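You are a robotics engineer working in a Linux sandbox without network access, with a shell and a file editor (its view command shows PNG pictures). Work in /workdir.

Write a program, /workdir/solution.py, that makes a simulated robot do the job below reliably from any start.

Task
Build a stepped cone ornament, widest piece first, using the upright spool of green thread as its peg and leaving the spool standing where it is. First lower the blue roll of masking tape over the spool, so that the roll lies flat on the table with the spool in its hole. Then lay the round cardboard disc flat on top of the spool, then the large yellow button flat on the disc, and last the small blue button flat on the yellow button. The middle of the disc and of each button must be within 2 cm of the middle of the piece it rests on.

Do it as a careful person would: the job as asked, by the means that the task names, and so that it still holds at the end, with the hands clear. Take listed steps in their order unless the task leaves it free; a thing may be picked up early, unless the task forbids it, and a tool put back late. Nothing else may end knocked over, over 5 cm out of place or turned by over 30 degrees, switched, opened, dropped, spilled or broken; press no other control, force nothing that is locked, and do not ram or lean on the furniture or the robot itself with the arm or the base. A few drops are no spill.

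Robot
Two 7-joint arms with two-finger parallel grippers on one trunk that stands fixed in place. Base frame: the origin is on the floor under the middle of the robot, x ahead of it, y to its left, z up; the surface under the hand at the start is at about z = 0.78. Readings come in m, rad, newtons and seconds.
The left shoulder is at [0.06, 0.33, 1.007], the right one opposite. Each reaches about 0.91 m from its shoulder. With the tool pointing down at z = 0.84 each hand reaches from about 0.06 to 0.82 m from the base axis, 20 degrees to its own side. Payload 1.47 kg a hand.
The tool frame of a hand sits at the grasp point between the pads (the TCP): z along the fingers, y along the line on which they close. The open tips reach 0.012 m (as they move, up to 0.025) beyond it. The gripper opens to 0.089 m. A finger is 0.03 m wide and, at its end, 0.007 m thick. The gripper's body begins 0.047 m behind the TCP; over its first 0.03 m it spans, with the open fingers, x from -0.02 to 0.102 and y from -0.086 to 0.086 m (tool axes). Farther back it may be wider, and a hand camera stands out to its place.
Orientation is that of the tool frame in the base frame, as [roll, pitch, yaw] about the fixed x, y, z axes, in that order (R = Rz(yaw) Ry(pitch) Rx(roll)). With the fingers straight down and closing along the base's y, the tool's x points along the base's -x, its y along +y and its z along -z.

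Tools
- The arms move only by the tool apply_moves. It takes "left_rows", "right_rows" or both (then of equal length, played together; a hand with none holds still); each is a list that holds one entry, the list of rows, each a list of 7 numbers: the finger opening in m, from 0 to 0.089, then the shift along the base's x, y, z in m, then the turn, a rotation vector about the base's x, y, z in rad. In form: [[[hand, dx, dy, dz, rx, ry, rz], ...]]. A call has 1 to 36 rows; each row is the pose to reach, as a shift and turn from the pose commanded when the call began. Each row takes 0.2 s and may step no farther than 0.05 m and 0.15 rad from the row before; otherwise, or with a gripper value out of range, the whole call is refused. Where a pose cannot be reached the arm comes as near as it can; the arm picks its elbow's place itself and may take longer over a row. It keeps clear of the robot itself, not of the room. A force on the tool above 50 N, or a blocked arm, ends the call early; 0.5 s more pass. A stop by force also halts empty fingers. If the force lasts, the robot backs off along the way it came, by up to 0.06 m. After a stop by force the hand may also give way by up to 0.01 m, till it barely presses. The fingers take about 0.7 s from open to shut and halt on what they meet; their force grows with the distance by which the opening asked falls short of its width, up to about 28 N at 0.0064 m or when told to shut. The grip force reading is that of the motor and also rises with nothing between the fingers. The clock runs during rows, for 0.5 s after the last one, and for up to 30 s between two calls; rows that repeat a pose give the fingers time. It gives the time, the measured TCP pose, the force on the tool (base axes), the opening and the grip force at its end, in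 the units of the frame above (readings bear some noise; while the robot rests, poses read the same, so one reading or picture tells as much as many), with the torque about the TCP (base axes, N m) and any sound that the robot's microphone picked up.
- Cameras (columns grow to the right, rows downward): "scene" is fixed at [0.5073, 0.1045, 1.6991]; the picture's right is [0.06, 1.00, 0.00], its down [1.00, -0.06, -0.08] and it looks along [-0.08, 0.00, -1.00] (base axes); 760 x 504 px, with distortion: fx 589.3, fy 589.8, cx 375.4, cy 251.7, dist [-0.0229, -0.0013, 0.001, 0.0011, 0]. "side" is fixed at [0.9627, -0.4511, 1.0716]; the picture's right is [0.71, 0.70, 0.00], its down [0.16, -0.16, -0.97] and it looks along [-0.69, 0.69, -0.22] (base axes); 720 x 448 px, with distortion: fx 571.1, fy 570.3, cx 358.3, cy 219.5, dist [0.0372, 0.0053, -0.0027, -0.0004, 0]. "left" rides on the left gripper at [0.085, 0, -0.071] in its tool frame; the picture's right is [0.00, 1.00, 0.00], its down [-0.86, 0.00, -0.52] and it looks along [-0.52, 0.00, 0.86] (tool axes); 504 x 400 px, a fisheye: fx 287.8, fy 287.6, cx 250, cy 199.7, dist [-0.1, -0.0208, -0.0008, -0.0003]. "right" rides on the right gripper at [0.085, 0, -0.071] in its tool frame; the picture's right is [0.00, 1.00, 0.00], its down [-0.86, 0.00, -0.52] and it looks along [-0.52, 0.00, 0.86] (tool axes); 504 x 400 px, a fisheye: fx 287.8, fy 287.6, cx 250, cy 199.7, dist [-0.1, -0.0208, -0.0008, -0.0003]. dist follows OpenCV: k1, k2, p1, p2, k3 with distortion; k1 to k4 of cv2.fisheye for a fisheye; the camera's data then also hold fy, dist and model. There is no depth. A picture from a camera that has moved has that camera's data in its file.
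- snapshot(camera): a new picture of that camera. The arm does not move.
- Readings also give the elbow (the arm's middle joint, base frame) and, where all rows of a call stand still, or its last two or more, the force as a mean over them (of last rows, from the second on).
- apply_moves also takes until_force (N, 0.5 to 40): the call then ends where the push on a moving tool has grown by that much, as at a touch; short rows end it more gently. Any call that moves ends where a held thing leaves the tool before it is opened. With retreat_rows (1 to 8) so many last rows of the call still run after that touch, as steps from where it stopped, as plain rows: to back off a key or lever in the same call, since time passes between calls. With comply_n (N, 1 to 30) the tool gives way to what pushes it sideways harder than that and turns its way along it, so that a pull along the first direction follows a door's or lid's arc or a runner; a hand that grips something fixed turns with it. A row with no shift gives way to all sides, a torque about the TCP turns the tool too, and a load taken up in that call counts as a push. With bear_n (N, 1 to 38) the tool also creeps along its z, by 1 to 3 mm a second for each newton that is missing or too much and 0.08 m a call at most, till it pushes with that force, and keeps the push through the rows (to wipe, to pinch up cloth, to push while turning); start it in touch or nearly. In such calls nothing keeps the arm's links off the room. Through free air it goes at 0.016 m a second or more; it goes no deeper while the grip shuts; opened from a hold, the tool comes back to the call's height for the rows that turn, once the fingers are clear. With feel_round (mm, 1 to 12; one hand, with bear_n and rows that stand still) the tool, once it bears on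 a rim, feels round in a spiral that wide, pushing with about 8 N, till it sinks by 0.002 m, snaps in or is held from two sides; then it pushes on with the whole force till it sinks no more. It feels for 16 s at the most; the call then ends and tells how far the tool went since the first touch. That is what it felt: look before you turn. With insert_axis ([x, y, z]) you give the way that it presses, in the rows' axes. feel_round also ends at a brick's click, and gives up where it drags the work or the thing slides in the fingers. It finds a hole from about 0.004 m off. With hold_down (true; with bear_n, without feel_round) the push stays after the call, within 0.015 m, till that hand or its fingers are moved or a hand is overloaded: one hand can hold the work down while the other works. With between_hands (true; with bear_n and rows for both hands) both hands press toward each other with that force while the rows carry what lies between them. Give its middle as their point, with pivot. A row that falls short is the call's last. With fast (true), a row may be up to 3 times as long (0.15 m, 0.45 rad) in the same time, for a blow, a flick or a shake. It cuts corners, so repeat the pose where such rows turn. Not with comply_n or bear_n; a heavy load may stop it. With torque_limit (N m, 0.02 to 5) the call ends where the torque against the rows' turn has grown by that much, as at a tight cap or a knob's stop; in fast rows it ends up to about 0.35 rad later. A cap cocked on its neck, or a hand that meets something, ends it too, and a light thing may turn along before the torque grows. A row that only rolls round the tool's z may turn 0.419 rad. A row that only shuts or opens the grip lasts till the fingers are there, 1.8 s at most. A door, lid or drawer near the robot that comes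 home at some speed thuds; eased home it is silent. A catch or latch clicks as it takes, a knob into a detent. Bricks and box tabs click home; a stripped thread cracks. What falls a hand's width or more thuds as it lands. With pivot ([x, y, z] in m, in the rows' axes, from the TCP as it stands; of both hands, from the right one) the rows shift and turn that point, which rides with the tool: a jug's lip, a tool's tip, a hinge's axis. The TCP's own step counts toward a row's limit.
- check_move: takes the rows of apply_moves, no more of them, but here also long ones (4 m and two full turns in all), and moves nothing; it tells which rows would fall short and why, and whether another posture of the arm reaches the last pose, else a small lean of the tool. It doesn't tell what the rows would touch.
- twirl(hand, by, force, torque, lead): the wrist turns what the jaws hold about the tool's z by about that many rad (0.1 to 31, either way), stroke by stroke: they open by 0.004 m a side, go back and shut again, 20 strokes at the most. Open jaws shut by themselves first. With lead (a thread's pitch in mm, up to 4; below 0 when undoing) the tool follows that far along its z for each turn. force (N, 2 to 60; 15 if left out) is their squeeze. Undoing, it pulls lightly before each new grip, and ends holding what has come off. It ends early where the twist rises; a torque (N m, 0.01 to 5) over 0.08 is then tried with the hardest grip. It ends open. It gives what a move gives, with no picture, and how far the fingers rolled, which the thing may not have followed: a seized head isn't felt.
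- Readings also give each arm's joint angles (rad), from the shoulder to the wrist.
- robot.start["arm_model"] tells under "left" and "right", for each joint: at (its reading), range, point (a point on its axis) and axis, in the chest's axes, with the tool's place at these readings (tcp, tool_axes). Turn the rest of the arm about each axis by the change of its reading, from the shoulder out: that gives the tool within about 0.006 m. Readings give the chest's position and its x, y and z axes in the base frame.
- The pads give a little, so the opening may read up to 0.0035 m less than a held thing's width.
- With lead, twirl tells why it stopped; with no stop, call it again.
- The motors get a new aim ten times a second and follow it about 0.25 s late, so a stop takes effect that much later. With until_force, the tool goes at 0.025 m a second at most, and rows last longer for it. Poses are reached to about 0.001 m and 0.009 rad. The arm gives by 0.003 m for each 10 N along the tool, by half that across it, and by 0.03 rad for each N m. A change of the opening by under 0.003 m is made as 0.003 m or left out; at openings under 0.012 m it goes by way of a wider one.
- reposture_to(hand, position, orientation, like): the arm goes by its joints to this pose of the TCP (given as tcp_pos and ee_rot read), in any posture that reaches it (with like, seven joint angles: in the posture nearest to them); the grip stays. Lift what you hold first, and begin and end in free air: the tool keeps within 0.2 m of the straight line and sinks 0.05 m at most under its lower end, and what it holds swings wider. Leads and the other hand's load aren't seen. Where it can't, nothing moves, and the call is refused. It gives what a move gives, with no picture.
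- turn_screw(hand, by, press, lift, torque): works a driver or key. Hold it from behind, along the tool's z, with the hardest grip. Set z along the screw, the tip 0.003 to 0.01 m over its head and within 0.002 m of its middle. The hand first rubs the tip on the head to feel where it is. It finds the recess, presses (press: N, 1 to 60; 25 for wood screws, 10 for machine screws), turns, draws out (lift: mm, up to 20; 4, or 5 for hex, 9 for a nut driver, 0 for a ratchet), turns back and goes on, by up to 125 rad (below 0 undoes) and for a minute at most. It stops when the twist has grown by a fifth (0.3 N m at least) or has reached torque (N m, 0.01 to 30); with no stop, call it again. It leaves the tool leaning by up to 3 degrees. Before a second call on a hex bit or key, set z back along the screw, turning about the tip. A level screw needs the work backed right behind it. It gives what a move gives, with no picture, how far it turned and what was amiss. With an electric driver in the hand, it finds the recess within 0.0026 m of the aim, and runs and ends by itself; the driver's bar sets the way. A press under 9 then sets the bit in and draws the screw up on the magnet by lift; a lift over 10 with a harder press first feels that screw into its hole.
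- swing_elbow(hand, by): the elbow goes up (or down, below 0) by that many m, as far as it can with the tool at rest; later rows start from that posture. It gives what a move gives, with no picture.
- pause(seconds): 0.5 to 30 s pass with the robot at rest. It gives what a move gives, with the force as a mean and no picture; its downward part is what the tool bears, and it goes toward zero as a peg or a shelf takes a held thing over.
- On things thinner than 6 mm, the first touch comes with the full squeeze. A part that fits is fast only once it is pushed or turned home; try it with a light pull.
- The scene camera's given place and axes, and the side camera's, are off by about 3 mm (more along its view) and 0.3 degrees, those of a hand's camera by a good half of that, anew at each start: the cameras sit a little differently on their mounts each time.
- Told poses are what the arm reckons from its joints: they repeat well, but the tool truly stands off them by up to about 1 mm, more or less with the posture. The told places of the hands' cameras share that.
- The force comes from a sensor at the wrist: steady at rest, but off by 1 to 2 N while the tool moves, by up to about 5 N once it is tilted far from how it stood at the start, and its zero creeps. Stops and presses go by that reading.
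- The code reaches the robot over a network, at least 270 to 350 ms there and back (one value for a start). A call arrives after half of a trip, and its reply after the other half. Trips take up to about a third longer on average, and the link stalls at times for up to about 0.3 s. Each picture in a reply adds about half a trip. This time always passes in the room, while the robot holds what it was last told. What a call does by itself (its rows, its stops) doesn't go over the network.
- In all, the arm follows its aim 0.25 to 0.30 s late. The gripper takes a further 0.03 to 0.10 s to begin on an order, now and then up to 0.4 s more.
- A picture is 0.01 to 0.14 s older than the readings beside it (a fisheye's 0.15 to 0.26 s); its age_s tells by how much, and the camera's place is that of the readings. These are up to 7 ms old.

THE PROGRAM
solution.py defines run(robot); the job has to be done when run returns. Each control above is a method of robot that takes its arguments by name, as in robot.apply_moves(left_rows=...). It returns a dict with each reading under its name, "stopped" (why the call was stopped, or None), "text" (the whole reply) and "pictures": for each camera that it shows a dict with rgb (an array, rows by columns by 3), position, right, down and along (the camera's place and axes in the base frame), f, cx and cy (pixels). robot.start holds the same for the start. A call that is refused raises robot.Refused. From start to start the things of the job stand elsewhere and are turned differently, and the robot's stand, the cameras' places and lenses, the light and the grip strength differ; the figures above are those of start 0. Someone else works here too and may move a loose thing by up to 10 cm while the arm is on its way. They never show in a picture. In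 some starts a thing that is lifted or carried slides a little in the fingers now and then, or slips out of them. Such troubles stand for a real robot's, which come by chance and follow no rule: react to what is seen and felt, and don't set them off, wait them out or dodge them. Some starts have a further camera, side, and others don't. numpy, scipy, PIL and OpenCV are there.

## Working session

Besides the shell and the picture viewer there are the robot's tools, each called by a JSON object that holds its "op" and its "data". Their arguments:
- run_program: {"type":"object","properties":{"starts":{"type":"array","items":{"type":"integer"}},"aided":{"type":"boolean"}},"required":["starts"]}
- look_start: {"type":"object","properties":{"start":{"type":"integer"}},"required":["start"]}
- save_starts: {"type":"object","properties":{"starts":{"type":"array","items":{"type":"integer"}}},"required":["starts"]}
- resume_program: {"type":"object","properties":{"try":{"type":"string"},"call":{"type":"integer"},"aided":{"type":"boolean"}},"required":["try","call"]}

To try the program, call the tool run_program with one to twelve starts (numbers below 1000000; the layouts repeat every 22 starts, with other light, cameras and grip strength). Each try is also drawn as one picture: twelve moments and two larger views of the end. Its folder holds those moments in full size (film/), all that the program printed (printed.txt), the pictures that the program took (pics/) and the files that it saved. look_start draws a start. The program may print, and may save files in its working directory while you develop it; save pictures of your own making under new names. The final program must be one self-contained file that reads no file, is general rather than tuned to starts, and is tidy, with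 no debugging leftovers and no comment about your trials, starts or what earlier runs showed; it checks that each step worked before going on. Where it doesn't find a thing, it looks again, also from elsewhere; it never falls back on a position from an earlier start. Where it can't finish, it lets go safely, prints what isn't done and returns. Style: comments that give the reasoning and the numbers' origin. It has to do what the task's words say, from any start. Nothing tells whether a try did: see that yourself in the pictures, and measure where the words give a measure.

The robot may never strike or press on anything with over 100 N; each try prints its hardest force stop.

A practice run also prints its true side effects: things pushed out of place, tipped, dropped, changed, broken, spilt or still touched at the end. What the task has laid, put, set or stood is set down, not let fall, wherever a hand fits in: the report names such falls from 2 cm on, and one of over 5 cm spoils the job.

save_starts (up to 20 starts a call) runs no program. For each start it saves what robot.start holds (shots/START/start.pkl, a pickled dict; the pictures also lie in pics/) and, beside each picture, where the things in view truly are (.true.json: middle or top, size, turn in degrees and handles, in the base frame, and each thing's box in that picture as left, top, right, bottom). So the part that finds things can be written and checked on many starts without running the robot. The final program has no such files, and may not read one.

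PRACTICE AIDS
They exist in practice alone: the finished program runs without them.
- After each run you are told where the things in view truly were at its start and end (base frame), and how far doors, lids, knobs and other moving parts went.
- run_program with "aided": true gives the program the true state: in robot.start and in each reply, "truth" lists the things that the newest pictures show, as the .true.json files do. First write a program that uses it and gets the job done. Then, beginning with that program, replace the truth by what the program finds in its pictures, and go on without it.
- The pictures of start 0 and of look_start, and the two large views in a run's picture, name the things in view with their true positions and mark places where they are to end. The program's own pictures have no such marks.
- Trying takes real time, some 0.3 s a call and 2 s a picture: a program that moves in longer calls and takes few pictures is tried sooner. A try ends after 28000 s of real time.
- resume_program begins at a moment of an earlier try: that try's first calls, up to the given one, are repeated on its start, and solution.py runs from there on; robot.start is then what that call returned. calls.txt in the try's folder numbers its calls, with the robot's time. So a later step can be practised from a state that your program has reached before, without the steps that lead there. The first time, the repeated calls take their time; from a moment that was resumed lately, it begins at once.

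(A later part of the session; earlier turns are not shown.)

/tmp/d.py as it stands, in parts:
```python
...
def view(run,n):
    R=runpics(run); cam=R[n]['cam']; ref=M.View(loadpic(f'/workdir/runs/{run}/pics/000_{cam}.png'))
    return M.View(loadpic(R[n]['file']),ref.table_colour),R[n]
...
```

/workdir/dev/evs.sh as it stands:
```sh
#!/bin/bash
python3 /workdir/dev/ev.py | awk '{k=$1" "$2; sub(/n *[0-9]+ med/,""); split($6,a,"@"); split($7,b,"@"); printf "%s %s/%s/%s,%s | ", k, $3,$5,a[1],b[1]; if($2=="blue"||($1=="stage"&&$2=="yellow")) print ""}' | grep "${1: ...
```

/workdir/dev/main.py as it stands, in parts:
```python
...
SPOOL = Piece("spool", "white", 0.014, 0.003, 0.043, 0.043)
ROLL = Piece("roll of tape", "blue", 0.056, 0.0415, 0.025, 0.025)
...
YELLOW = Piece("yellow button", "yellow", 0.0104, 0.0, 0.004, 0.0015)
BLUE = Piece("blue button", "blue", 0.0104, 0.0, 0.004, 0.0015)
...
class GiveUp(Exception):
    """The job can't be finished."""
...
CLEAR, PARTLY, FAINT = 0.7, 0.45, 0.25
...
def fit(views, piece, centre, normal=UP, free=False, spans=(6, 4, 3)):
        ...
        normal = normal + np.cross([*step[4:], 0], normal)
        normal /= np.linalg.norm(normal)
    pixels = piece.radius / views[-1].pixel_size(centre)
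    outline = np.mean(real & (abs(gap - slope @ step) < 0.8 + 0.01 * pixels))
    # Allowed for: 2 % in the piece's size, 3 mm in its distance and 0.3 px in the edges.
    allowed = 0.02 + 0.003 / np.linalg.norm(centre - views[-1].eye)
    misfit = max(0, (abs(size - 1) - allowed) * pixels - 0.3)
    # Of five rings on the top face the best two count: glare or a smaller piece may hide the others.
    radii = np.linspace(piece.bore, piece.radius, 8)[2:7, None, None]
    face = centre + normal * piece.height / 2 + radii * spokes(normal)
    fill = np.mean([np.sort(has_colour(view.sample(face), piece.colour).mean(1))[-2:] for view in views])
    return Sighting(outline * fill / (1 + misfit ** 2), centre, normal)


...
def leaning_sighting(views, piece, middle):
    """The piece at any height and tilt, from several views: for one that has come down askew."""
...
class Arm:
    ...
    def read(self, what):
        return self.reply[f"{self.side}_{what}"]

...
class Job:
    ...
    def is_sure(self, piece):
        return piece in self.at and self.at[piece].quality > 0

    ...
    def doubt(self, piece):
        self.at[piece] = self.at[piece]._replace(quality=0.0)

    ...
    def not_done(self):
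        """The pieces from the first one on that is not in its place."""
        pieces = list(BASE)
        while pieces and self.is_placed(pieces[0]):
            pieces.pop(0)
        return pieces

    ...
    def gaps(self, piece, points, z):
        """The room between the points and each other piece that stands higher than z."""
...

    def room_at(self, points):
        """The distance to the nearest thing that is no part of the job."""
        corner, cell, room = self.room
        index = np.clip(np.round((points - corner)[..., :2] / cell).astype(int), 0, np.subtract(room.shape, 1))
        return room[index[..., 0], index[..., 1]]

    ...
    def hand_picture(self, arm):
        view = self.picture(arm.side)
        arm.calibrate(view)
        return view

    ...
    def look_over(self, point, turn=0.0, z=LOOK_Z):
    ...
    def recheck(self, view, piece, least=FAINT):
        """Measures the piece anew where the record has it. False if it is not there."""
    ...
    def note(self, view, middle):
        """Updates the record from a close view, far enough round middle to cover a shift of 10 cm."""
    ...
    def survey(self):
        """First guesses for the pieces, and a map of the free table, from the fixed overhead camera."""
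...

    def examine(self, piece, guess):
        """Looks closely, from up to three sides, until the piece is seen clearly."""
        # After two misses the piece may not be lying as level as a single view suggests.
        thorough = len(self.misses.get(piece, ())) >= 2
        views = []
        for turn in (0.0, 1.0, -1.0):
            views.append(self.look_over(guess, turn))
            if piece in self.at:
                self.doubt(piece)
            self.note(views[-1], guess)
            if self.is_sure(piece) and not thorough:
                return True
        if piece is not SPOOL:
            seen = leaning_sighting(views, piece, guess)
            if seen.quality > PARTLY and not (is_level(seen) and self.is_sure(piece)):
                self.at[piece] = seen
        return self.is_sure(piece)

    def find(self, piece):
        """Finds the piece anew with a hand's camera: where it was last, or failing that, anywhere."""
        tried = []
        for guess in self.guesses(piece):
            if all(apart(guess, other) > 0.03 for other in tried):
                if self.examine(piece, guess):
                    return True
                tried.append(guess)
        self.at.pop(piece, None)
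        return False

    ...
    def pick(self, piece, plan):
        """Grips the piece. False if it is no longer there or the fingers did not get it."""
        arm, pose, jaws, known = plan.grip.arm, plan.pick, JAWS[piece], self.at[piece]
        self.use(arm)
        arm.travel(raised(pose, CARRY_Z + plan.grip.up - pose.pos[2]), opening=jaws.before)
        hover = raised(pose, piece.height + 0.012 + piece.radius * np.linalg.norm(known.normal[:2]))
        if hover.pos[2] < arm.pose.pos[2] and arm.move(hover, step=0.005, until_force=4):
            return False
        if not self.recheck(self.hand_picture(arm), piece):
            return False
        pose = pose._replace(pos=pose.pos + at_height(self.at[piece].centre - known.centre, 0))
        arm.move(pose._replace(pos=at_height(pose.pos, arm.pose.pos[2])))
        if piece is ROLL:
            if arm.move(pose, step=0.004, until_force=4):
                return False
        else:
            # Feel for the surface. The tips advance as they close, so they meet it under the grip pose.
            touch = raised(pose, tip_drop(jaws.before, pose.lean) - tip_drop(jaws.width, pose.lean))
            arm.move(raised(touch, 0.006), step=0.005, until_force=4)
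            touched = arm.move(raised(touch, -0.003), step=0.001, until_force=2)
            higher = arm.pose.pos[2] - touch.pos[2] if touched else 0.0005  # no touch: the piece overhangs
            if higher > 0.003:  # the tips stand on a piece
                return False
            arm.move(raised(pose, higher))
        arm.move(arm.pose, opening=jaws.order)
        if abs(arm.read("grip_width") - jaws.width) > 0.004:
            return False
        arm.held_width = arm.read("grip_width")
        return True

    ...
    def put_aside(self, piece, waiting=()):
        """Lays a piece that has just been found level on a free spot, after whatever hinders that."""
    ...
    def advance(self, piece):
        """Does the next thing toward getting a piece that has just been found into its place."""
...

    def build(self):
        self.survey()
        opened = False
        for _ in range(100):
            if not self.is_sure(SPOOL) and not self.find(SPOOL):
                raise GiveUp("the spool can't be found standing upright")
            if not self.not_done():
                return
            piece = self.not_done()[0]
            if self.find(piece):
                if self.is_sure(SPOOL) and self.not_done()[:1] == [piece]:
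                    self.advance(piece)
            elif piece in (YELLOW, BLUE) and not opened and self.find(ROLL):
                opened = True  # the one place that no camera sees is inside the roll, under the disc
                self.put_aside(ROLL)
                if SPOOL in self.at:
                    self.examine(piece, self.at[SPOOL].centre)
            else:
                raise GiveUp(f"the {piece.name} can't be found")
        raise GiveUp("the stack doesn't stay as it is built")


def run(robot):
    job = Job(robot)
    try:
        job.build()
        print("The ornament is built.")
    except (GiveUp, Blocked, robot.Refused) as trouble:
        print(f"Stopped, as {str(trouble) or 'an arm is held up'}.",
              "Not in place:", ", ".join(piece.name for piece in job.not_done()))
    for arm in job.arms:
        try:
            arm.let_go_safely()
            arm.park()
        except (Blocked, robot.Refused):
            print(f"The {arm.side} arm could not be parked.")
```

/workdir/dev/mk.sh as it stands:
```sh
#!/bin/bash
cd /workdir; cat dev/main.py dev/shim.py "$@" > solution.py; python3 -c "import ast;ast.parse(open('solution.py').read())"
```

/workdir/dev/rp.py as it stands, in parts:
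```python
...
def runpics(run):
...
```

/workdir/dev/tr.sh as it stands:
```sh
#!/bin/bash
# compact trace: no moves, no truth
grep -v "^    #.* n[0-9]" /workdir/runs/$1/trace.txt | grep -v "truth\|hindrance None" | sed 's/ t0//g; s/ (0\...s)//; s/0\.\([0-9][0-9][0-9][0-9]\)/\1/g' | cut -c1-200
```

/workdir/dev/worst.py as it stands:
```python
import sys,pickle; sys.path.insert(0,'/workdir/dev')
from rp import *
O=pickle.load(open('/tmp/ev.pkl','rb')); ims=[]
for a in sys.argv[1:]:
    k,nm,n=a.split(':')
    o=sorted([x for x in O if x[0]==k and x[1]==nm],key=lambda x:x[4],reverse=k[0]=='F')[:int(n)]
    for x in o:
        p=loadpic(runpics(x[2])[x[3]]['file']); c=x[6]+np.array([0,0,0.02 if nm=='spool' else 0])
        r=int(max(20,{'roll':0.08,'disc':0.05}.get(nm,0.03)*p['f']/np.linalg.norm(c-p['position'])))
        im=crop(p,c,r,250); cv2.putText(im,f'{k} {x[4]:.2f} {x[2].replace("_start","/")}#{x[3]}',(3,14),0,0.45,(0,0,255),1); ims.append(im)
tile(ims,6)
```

```bash
cd /workdir && dev/tr.sh 014_start7 | awk '/#115 /{f=1} f' | grep -v "^  note\|free_spot\|picture" | head -64 | cut -c1-110; for n in 77 121 130 153 200 250; do grep -A1 "#$n pic" runs/014_start7/trace.txt | tail -1 | cut -c1-170; done; python3 - <<'E'
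import sys; sys.path.insert(0,'/workdir/dev')
from rp import *
R=runpics('014_start7'); print(list(R))
E
```

```text
  examine roll of tape True q0.97 [5807 -0712 7925] cal [17, 1]
  plan roll of tape cost 1.09 left lean 0.00 shift 0.000 left 0465 turns -0.07 0.19
  examine yellow button True q0.88 [6287 0547 7820] cal [17, 1]
  plan yellow button cost 0.51 right lean 0.00 shift -0.011 left 0.0 turns 0.00 0.00
  recheck yellow button False q0.88 [6287 0547 7820]
  pick yellow button False
  transfer yellow button False aside
  examine yellow button True q0.73 [6285 0550 7820] cal [17, 1]
  plan yellow button cost 0.76 right lean 0.00 shift -0.011 left 0.0 turns 0.00 0.00
  recheck yellow button False q0.73 [6285 0550 7820]
  pick yellow button False
  transfer yellow button False aside
  recheck yellow button False q0.00 [6285 0551 7820]
  examine yellow button True q0.53 [6285 0539 7827] t24 cal [18, 1]
  plan yellow button cost 2.16 left lean 0.00 shift 0.011 left 0.0 turns -0.89 -0.00
  pick yellow button False
  transfer yellow button False aside
  recheck yellow button False q0.00 [6286 0545 7820]
  examine yellow button True q1.00 [6281 0538 7820] cal [19, 1]
  plan yellow button cost 1.02 right lean 0.00 shift -0.011 left 0.0 turns 0.00 0.00
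  recheck yellow button False q1.00 [6281 0538 7820]
  pick yellow button False
  transfer yellow button False aside
  recheck yellow button False q0.00 [6286 0548 7820]
  examine yellow button True q0.57 [6289 0546 7822] t21 cal [20, 1]
  plan yellow button cost 2.03 left lean 0.00 shift -0.006 left 0.0 turns -0.35 0.00
  pick yellow button False
  transfer yellow button False aside
  recheck yellow button True q0.00 [6289 0546 7822] t21
  recheck yellow button False q0.00 [6289 0546 7822] t21
  examine yellow button True q0.56 [6285 0544 7821] t14 cal [21, 1]
  plan yellow button cost 2.34 left lean 0.00 shift 0.006 left 0.0 turns -0.53 0.00
  pick yellow button False
  transfer yellow button False aside
  recheck yellow button False q0.00 [6284 0546 7820]
  examine yellow button True q1.00 [6285 0544 7820] cal [22, 1]
  plan yellow button cost 1.08 right lean 0.00 shift -0.011 left 0.0 turns 0.00 0.00
  recheck yellow button False q1.00 [6285 0544 7820]
  pick yellow button False
  transfer yellow button False aside
  recheck yellow button False q0.00 [6285 0549 7820]
  examine yellow button True q0.67 [6285 0546 7822] t21 cal [24, 1]
  plan yellow button cost 2.36 right lean 0.00 shift 0.000 left 0.0 turns 1.43 0.00
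  pick yellow button False
  transfer yellow button False aside
  recheck yellow button False q0.00 [6285 0552 7820]
  examine yellow button True q1.00 [6285 0541 7820] cal [25, 1]
  plan yellow button cost 1.07 left lean 0.00 shift 0.011 left 0.0 turns -1.55 0.00
  recheck yellow button True q0.92 [6284 0553 7820]
  pick yellow button True
  lower yellow button True rest -0003
  transfer yellow button True aside
  examine yellow button True q1.00 [5408 0502 7820] cal [25, 1]
  examine roll of tape True q0.97 [5807 -0710 7925] cal [26, 1]
  plan roll of tape cost 1.09 left lean 0.00 shift 0.000 left 0465 turns -0.07 0.19
  recheck roll of tape True q0.81 [5801 -0712 7925]
  pick roll of tape True
  recheck spool True q0.84 [6524 0729 8015]
  lower roll of tape True rest 0001
  transfer roll of tape True 
  examine roll of tape True q0.97 [6538 0739 7925] cal [27, 1]
  examine cardboard disc True q1.00 [5904 1901 7820] cal [28, 1]
  plan cardboard disc cost 0.00 left lean 0.00 shift 0.000 left 0.0 turns 0.00 0.00
  recheck cardboard disc False q1.00 [5904 1901 7820]
      truth maskin [0.6490 0.0710 0.7920] t0; cardbo [0.6490 0.0730 0.8250] t0; thread [0.6480 0.0730 0.8010] t0; button [0.6280 0.0550 0.7820] t0; button [0.4780 0.0060 
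      truth maskin [0.5800 -0.0710 0.7920] t0; cardbo [0.5900 0.1900 0.7820] t0; thread [0.6480 0.0730 0.8010] t0; button [0.6280 0.0550 0.7820] t0; button [0.4780 0.0060
      truth maskin [0.5800 -0.0710 0.7920] t0; cardbo [0.5900 0.1900 0.7820] t0; thread [0.6480 0.0730 0.8010] t0; button [0.6280 0.0550 0.7820] t0; button [0.4780 0.0060
      truth maskin [0.5800 -0.0710 0.7920] t0; cardbo [0.5900 0.1900 0.7820] t0; thread [0.6490 0.0730 0.8010] t0; button [0.6280 0.0550 0.7820] t0; button [0.4780 0.0060
[5, 7, 9, 12, 17, 24, 26, 29, 36, 42, 44, 47, 54, 60, 62, 64, 66, 67, 69, 71, 74, 77, 79, 81, 84, 96, 98, 101, 111, 113, 115, 117, 121, 126, 130, 135, 137, 139, 145, 147, 149, 153, 158, 160, 162, 168, 170, 172, 178, 180, 182, 186, 191, 193, 195, 203, 205, 207, 210, 222, 224, 227, 232, 239, 241, 244, 248, 251, 258, 264, 266, 269, 273, 276, 283, 289, 291, 293, 295, 296, 298, 300, 302, 304, 306, 309, 312]
```

```bash
cd /workdir && dev/tr.sh 014_start7 | awk '/#248 /{f=1} f' | grep -v "free_spot\|picture" | head -28 | cut -c1-190; for n in 273 289 ; do grep -A1 "#$n pic" runs/014_start7/trace.txt | tail -1 | cut -c1-200; done; python3 dev/rp.py 014_start7:117,121,135,137,283,289
```

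```text
  note spoo q0.97 [6521 0729 8015]; roll q0.97 [6538 0739 7925]; card q1.00 [6541 1860 7820]; blue q1.00 [4789 0043 7820]; yell q1.00 [5408 0502 7820]
  examine cardboard disc True q1.00 [6541 1860 7820] cal [29, 1]
  plan cardboard disc cost 0.75 left lean 0.00 shift 0.006 left 0.0 turns 0.78 -0.00
  recheck cardboard disc True q0.87 [6525 1855 7820]
  pick cardboard disc True
  recheck spool True q0.95 [6518 0727 8015]
  lower cardboard disc True rest 0003
  transfer cardboard disc True 
  note spoo q0.95 [6518 0727 8015]; roll q0.85 [6537 0738 7925]; card q0.93 [6523 0725 8250]; blue q1.00 [4789 0043 7820]; yell q1.00 [5408 0502 7820]
  examine cardboard disc True q0.93 [6523 0725 8250] cal [30, 1]
  note spoo q0.95 [6518 0727 8015]; roll q0.85 [6537 0738 7925]; card q0.93 [6523 0725 8250]; blue q1.00 [4789 0043 7820]; yell q1.00 [5407 0500 7820]
  examine yellow button True q1.00 [5407 0500 7820] cal [30, 1]
  plan yellow button cost 0.00 left lean 0.00 shift 0.000 left 0.0 turns 0.00 0.00
  recheck yellow button False q1.00 [5407 0500 7820]
  pick yellow button False
  transfer yellow button False 
  note spoo q0.95 [6518 0727 8015]; roll q0.85 [6537 0738 7925]; card q0.93 [6523 0725 8250]; blue q1.00 [4789 0043 7820]; yell q1.00 [5405 0501 7820]
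  examine yellow button True q1.00 [5405 0501 7820] cal [30, 1]
  plan yellow button cost 0.18 left lean 0.00 shift 0.000 left 0.0 turns -0.52 0.00
  recheck yellow button True q0.96 [5398 0503 7820]
  pick yellow button True
  recheck cardboard disc True q0.95 [6519 0727 8250]
  *** DROP-yell@22
  transfer yellow button False 
  recheck yellow button False q0.00 [6345 0597 7820]
  note spoo q0.97 [6520 0726 8015]; roll q0.98 [6538 0739 7925]; card q0.82 [5881 0166 7820]; blue q1.00 [4789 0043 7820]; yell q0.00 [6345 0597 7820]
  recheck yellow button False q0.00 [6345 0597 7820]
  note spoo q1.00 [6513 0738 8015]; roll q1.00 [6531 0743 7925]; card q0.82 [5881 0166 7820]; blue q1.00 [4789 0043 7820]; yell q0.00 [6345 0597 7820]
      truth maskin [0.6530 0.0740 0.7920] t0; cardbo [0.6520 0.0730 0.8250] t0; thread [0.6510 0.0730 0.8010] t0; button [0.5400 0.0510 0.7820] t0; button [0.4780 0.0060 0.7820] t0
      truth maskin [0.6530 0.0740 0.7920] t0; cardbo [0.5900 0.0170 0.7860] t0; thread [0.6510 0.0730 0.8010] t0; button [0.5960 0.0220 0.7820] t0; button [0.4780 0.0060 0.7820] t0
```

View /tmp/a.png

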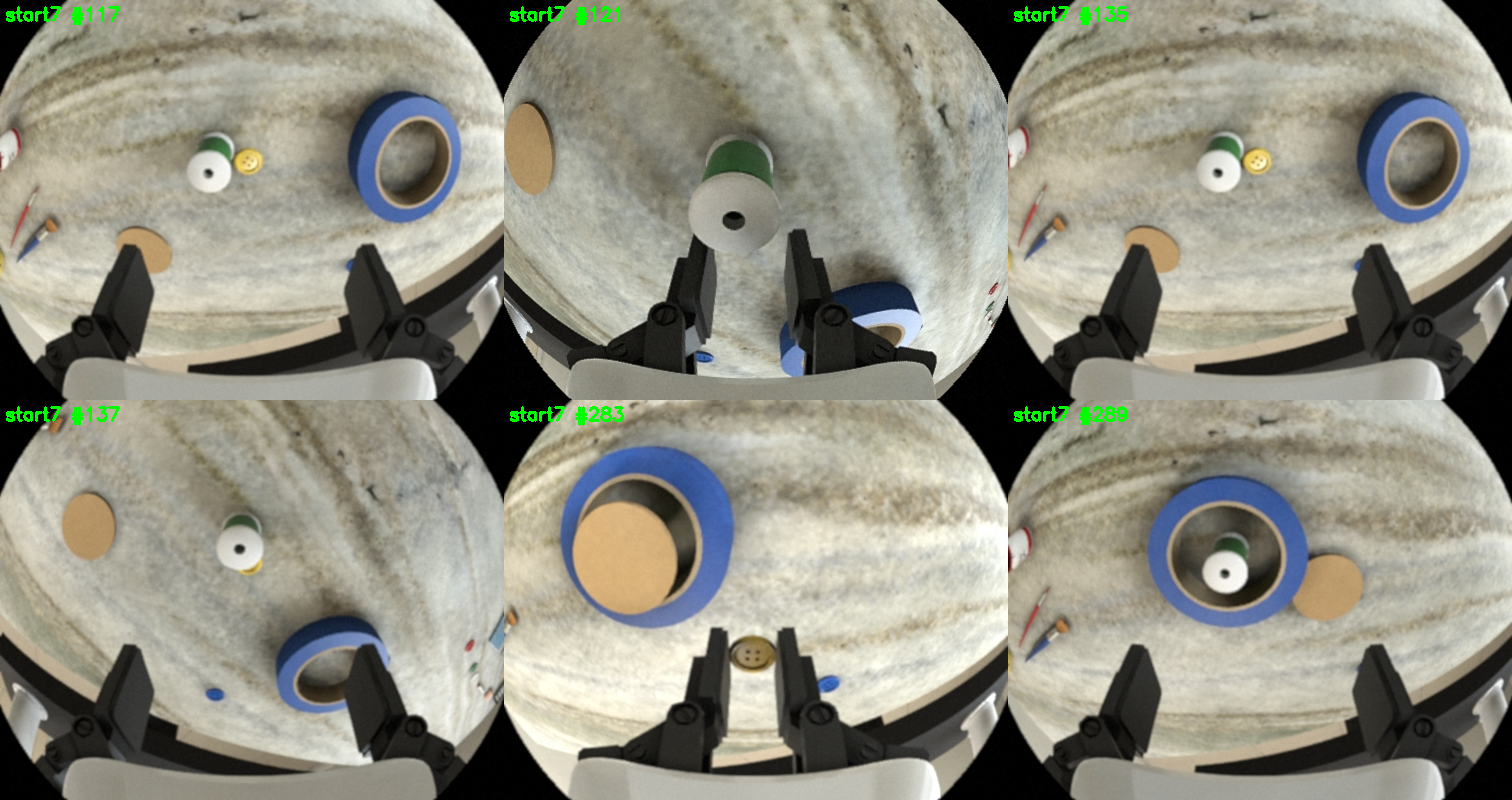

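```bash
cd /workdir && python3 - <<'E'
p='dev/main.py'; s=open(p).read()
s=s.replace('''    def room_at(self, points):''','''    def is_screened(self, piece, centre, eye):
        """True if a taller piece stands between a camera and this piece."""
        ray = centre + np.linspace(0, 0.5, 21)[:, None] * (eye - centre)
        return any(gap < 0.003 for point in ray for gap in self.gaps(piece, point, point[2]).values())

    def room_at(self, points):''')
s=s.replace('''        if not self.recheck(self.hand_picture(arm), piece):
            return False
''','''        view = self.hand_picture(arm)
        if not (self.recheck(view, piece) or self.is_screened(piece, known.centre, view.eye)):
            return False
''')
a=s.index("    def examine(self"); b=s.index("    def find(self")
s=s[:a]+'''    def examine(self, piece, guess):
        """Looks closely, from up to three sides, until the piece is seen clearly."""
        if piece in self.at:
            self.doubt(piece)
        # After two misses the piece may not be lying as level as a single view suggests.
        thorough = len(self.misses.get(piece, ())) >= 2
        views = []
        for turn in (0.0, 1.0, -1.0):
            views.append(self.look_over(guess, turn))
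            self.note(views[-1], guess)
            if self.is_sure(piece) and not thorough:
                return True
        if piece is not SPOOL:
            seen = leaning_sighting(views, piece, guess)
            if seen.quality > (self.at[piece].quality if self.is_sure(piece) else PARTLY):
                self.at[piece] = seen
        return self.is_sure(piece)

'''+s[b:]
a=s.index("    def build(self"); b=s.index("def run(robot)")
s=s[:a]+'''    def build(self):
        self.survey()
        opened_for = None
        for _ in range(100):
            if not self.is_sure(SPOOL) and not self.find(SPOOL):
                raise GiveUp("the spool can't be found standing upright")
            if not self.not_done():
                return
            piece = self.not_done()[0]
            found = self.find(piece)
            if self.not_done()[:1] != [piece]:
                continue  # the look has shown that it is in place, or that an earlier piece is not
            if found:
                if piece is opened_for:
                    opened_for = None
                self.advance(piece)
            elif piece in (YELLOW, BLUE) and piece is not opened_for and self.find(ROLL):
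                opened_for = piece  # the one place that no camera sees is in the roll, under the disc
                self.put_aside(ROLL)
                self.examine(piece, self.at[SPOOL].centre)
            else:
                raise GiveUp(f"the {piece.name} can't be found")
        raise GiveUp("the stack doesn't stay as it is built")


'''+s[b:]
open(p,'w').write(s)
E
python3 dev/rp.py 014_start7:273,276 014_start29:77,79,86 014_start4:167; dev/tr.sh 014_start4 | awk '/#167 /{f=1} f' | head -16 | cut -c1-200;  grep -A1 "#167 pic" runs/014_start4/trace.txt | tail -1
```

```text
    #167 picture left
  recheck cardboard disc False q0.95 [5471 0697 8250]
  note spoo q0.97 [5465 0692 8015]; roll q0.72 [5456 0696 7925]; card q0.00 [5471 0697 8250]; yell q0.97 [4889 0138 7820]; blue q1.00 [6204 -0514 7820]
  examine yellow button True q0.97 [4889 0138 7820] cal [3, 2]
    #169 picture left
  recheck roll of tape True q0.67 [5450 0694 7925]
  recheck cardboard disc False q0.00 [5471 0697 8250]
  note spoo q0.97 [5465 0692 8015]; roll q0.67 [5450 0694 7925]; card q0.00 [5471 0697 8250]; yell q0.97 [4889 0138 7820]; blue q1.00 [6204 -0514 7820]
    #171 picture left
  recheck roll of tape True q0.63 [5450 0694 7925]
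  recheck cardboard disc False q0.00 [5471 0697 8250]
  note spoo q0.97 [5465 0692 8015]; roll q0.63 [5450 0694 7925]; card q0.00 [5471 0697 8250]; yell q0.97 [4889 0138 7820]; blue q1.00 [6204 -0514 7820]
    #173 picture left
  recheck cardboard disc False q0.00 [5471 0697 8250]
  note spoo q0.97 [5465 0692 8015]; roll q0.79 [5454 0692 7925]; card q0.00 [5471 0697 8250]; yell q0.97 [4889 0138 7820]; blue q1.00 [6204 -0514 7820]
  examine cardboard disc True q0.94 [5273 0533 8191] t26 cal [4, 2] (1.02s)
      truth maskin [0.5450 0.0690 0.7920] t0; cardbo [0.5280 0.0530 0.8190] t25; thread [0.5460 0.0700 0.8010] t0; button [0.4890 0.0140 0.7820] t0; button [0.6210 -0.0510 0.7820] t0Traceback (most recent call last):
  File "/workdir/dev/rp.py", line 28, in <module>
    im=cv2.resize(loadpic(R[int(n)]['file'])['rgb'][...,::-1],(504,400)); cv2.putText(im,f'{run[4:]} #{n}',(5,20),0,0.6,(0,255,0),2); ims.append(im)
                          ~^^^^^^^^
KeyError: 77
```

View /tmp/a.png

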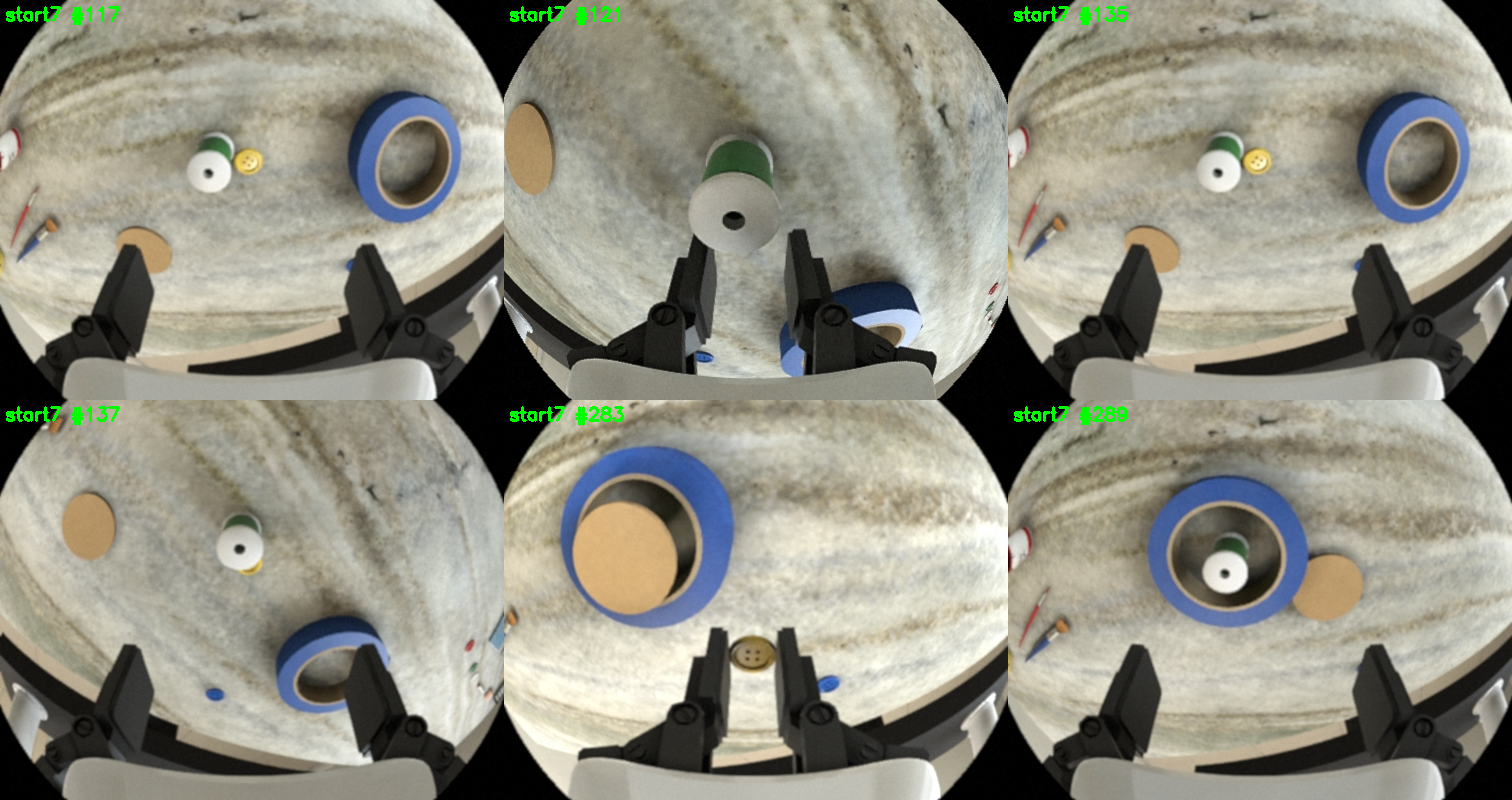

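```bash
cd /workdir && dev/tr.sh 014_start7 | grep -B2 -A1 "recheck yellow button False q1.00 .5407" | cut -c1-100; dev/tr.sh 014_start29 | awk '/#7[0-9] /{f=1} f' | head -22 | cut -c1-170; grep -A1 "#79 pic" runs/014_start29/trace.txt | tail -1; python3 dev/rp.py 014_start7:269 014_start29:79,86
```

```text
  plan yellow button cost 0.00 left lean 0.00 shift 0.000 left 0.0 turns 0.00 0.00
    #269 picture left
  recheck yellow button False q1.00 [5407 0500 7820]
  pick yellow button False
    #70 picture left
  recheck cardboard disc True q0.95 [6502 0722 8250]
  *** DROP-yell@65
  transfer yellow button False 
    #76 picture left
  note spoo q0.93 [6489 0721 8015]; roll q0.81 [6506 0730 7925]; card q0.95 [6502 0722 8250]; yell q0.88 [5969 0322 7820]; blue q1.00 [4789 0038 7820]
  examine yellow button True q0.88 [5969 0322 7820] cal [8, 1]
  plan yellow button cost 0.87 left lean 0.00 shift -0.011 left 0.0 turns 1.06 0.00
    #79 picture left
  recheck yellow button False q0.88 [5969 0322 7820]
  pick yellow button False
  transfer yellow button False 
    #83 picture left
  note spoo q0.93 [6489 0721 8015]; roll q0.81 [6506 0730 7925]; card q0.95 [6502 0722 8250]; yell q0.87 [5970 0321 7820]; blue q1.00 [4789 0038 7820]
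  examine yellow button True q0.87 [5970 0321 7820] cal [9, 1]
  plan yellow button cost 1.12 left lean 0.00 shift -0.011 left 0.0 turns 1.06 0.00
    #86 picture left
  recheck yellow button False q0.87 [5970 0321 7820]
  pick yellow button False
  transfer yellow button False 
    #90 picture left
  note spoo q0.93 [6489 0721 8015]; roll q0.81 [6506 0730 7925]; card q0.95 [6502 0722 8250]; yell q0.87 [5970 0320 7820]; blue q1.00 [4789 0038 7820]
      truth maskin [0.6490 0.0730 0.7920] t0; cardbo [0.6490 0.0710 0.8250] t0; thread [0.6480 0.0730 0.8010] t0; button [0.5970 0.0330 0.7820] t0; button [0.4780 0.0060 0.7820] t0
```

View /tmp/a.png

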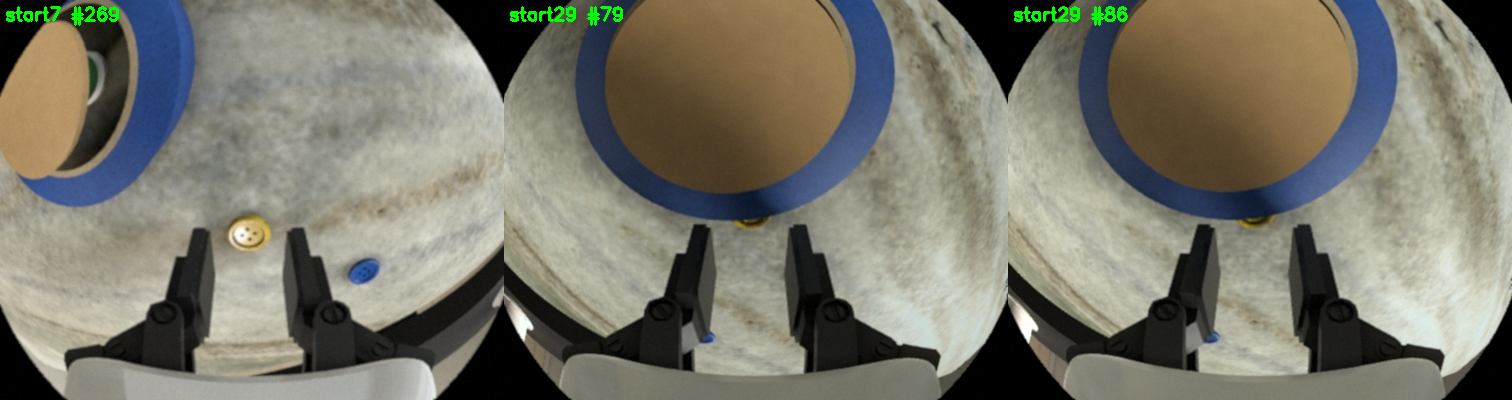

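```bash
cd /workdir && touch runs/013_start{4,7,26,29}/skip runs/014_start{4,7,26,29}/skip; dev/evs.sh "^look\|hover\|stage\|^F[ls]" | sed 's/[A-Za-z]* roll[^|]*| //'; sed -i 's/np.linspace(piece.bore, piece.radius, 8)\[2:7, None, None\]/np.linspace(piece.bore, piece.radius, 12)[4:11, None, None]/' dev/main.py; echo;  dev/evs.sh "^look\|hover\|stage\|^F[ls]" | sed 's/[A-Za-z]* roll[^|]*| //'; python3 dev/worst.py look:yellow:3 look:spool:2 look:blue:1 hover:yellow:3 stage:spool:1 stage:yellow:1 scene:disc:1 Flook:blue:2 Flook:disc:2 Flook:yellow:2
```

```text
look spool 0.94/0.88/0.73,0.75 | look disc 0.92/0.88/0.83,0.85 | look yellow 0.98/0.90/0.00,0.77 | look blue 1.00/0.98/0.95,0.95 | 
hover spool 0.93/0.88/0.88,0.88 | hover disc 0.95/0.90/0.78,0.80 | hover yellow 0.97/0.78/0.44,0.48 | hover blue 0.87/0.73/0.67,0.70 | 
stage spool 0.93/0.88/0.68,0.80 | stage disc 0.95/0.87/0.39,0.46 | stage yellow 0.97/0.56/0.31,0.53 | 
stage blue 1.00/1.00/1.00,err | 
Fscene spool 0.23/0.27/0.38,0.38 | Fscene disc 0.35/0.38/0.45,0.40 | Fscene yellow 0.01/0.35/0.48,0.37 | Fscene blue 0.43/0.48/0.53,0.50 | 
Flook spool 0.00/0.00/0.13,0.12 | Flook disc 0.16/0.33/0.41,0.41 | Flook yellow 0.00/0.08/0.40,0.38 | Flook blue 0.32/0.37/0.47,0.45 | 

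look spool 0.94/0.88/0.73,0.75 | look disc 0.92/0.88/0.83,0.85 | look yellow 0.98/0.90/0.00,0.74 | look blue 1.00/0.98/0.95,0.95 | 
hover spool 0.93/0.88/0.88,0.88 | hover disc 0.95/0.90/0.78,0.80 | hover yellow 0.97/0.78/0.45,0.52 | hover blue 0.87/0.73/0.67,0.70 | 
stage spool 0.93/0.88/0.68,0.80 | stage disc 0.95/0.87/0.43,0.43 | stage yellow 0.97/0.56/0.31,0.53 | 
stage blue 1.00/1.00/1.00,err | 
Fscene spool 0.23/0.27/0.38,0.38 | Fscene disc 0.35/0.38/0.45,0.40 | Fscene yellow 0.02/0.33/0.48,0.35 | Fscene blue 0.43/0.48/0.53,0.50 | 
Flook spool 0.00/0.00/0.13,0.12 | Flook disc 0.16/0.33/0.40,0.38 | Flook yellow 0.00/0.08/0.40,0.37 | Flook blue 0.32/0.37/0.47,0.45 | 
```

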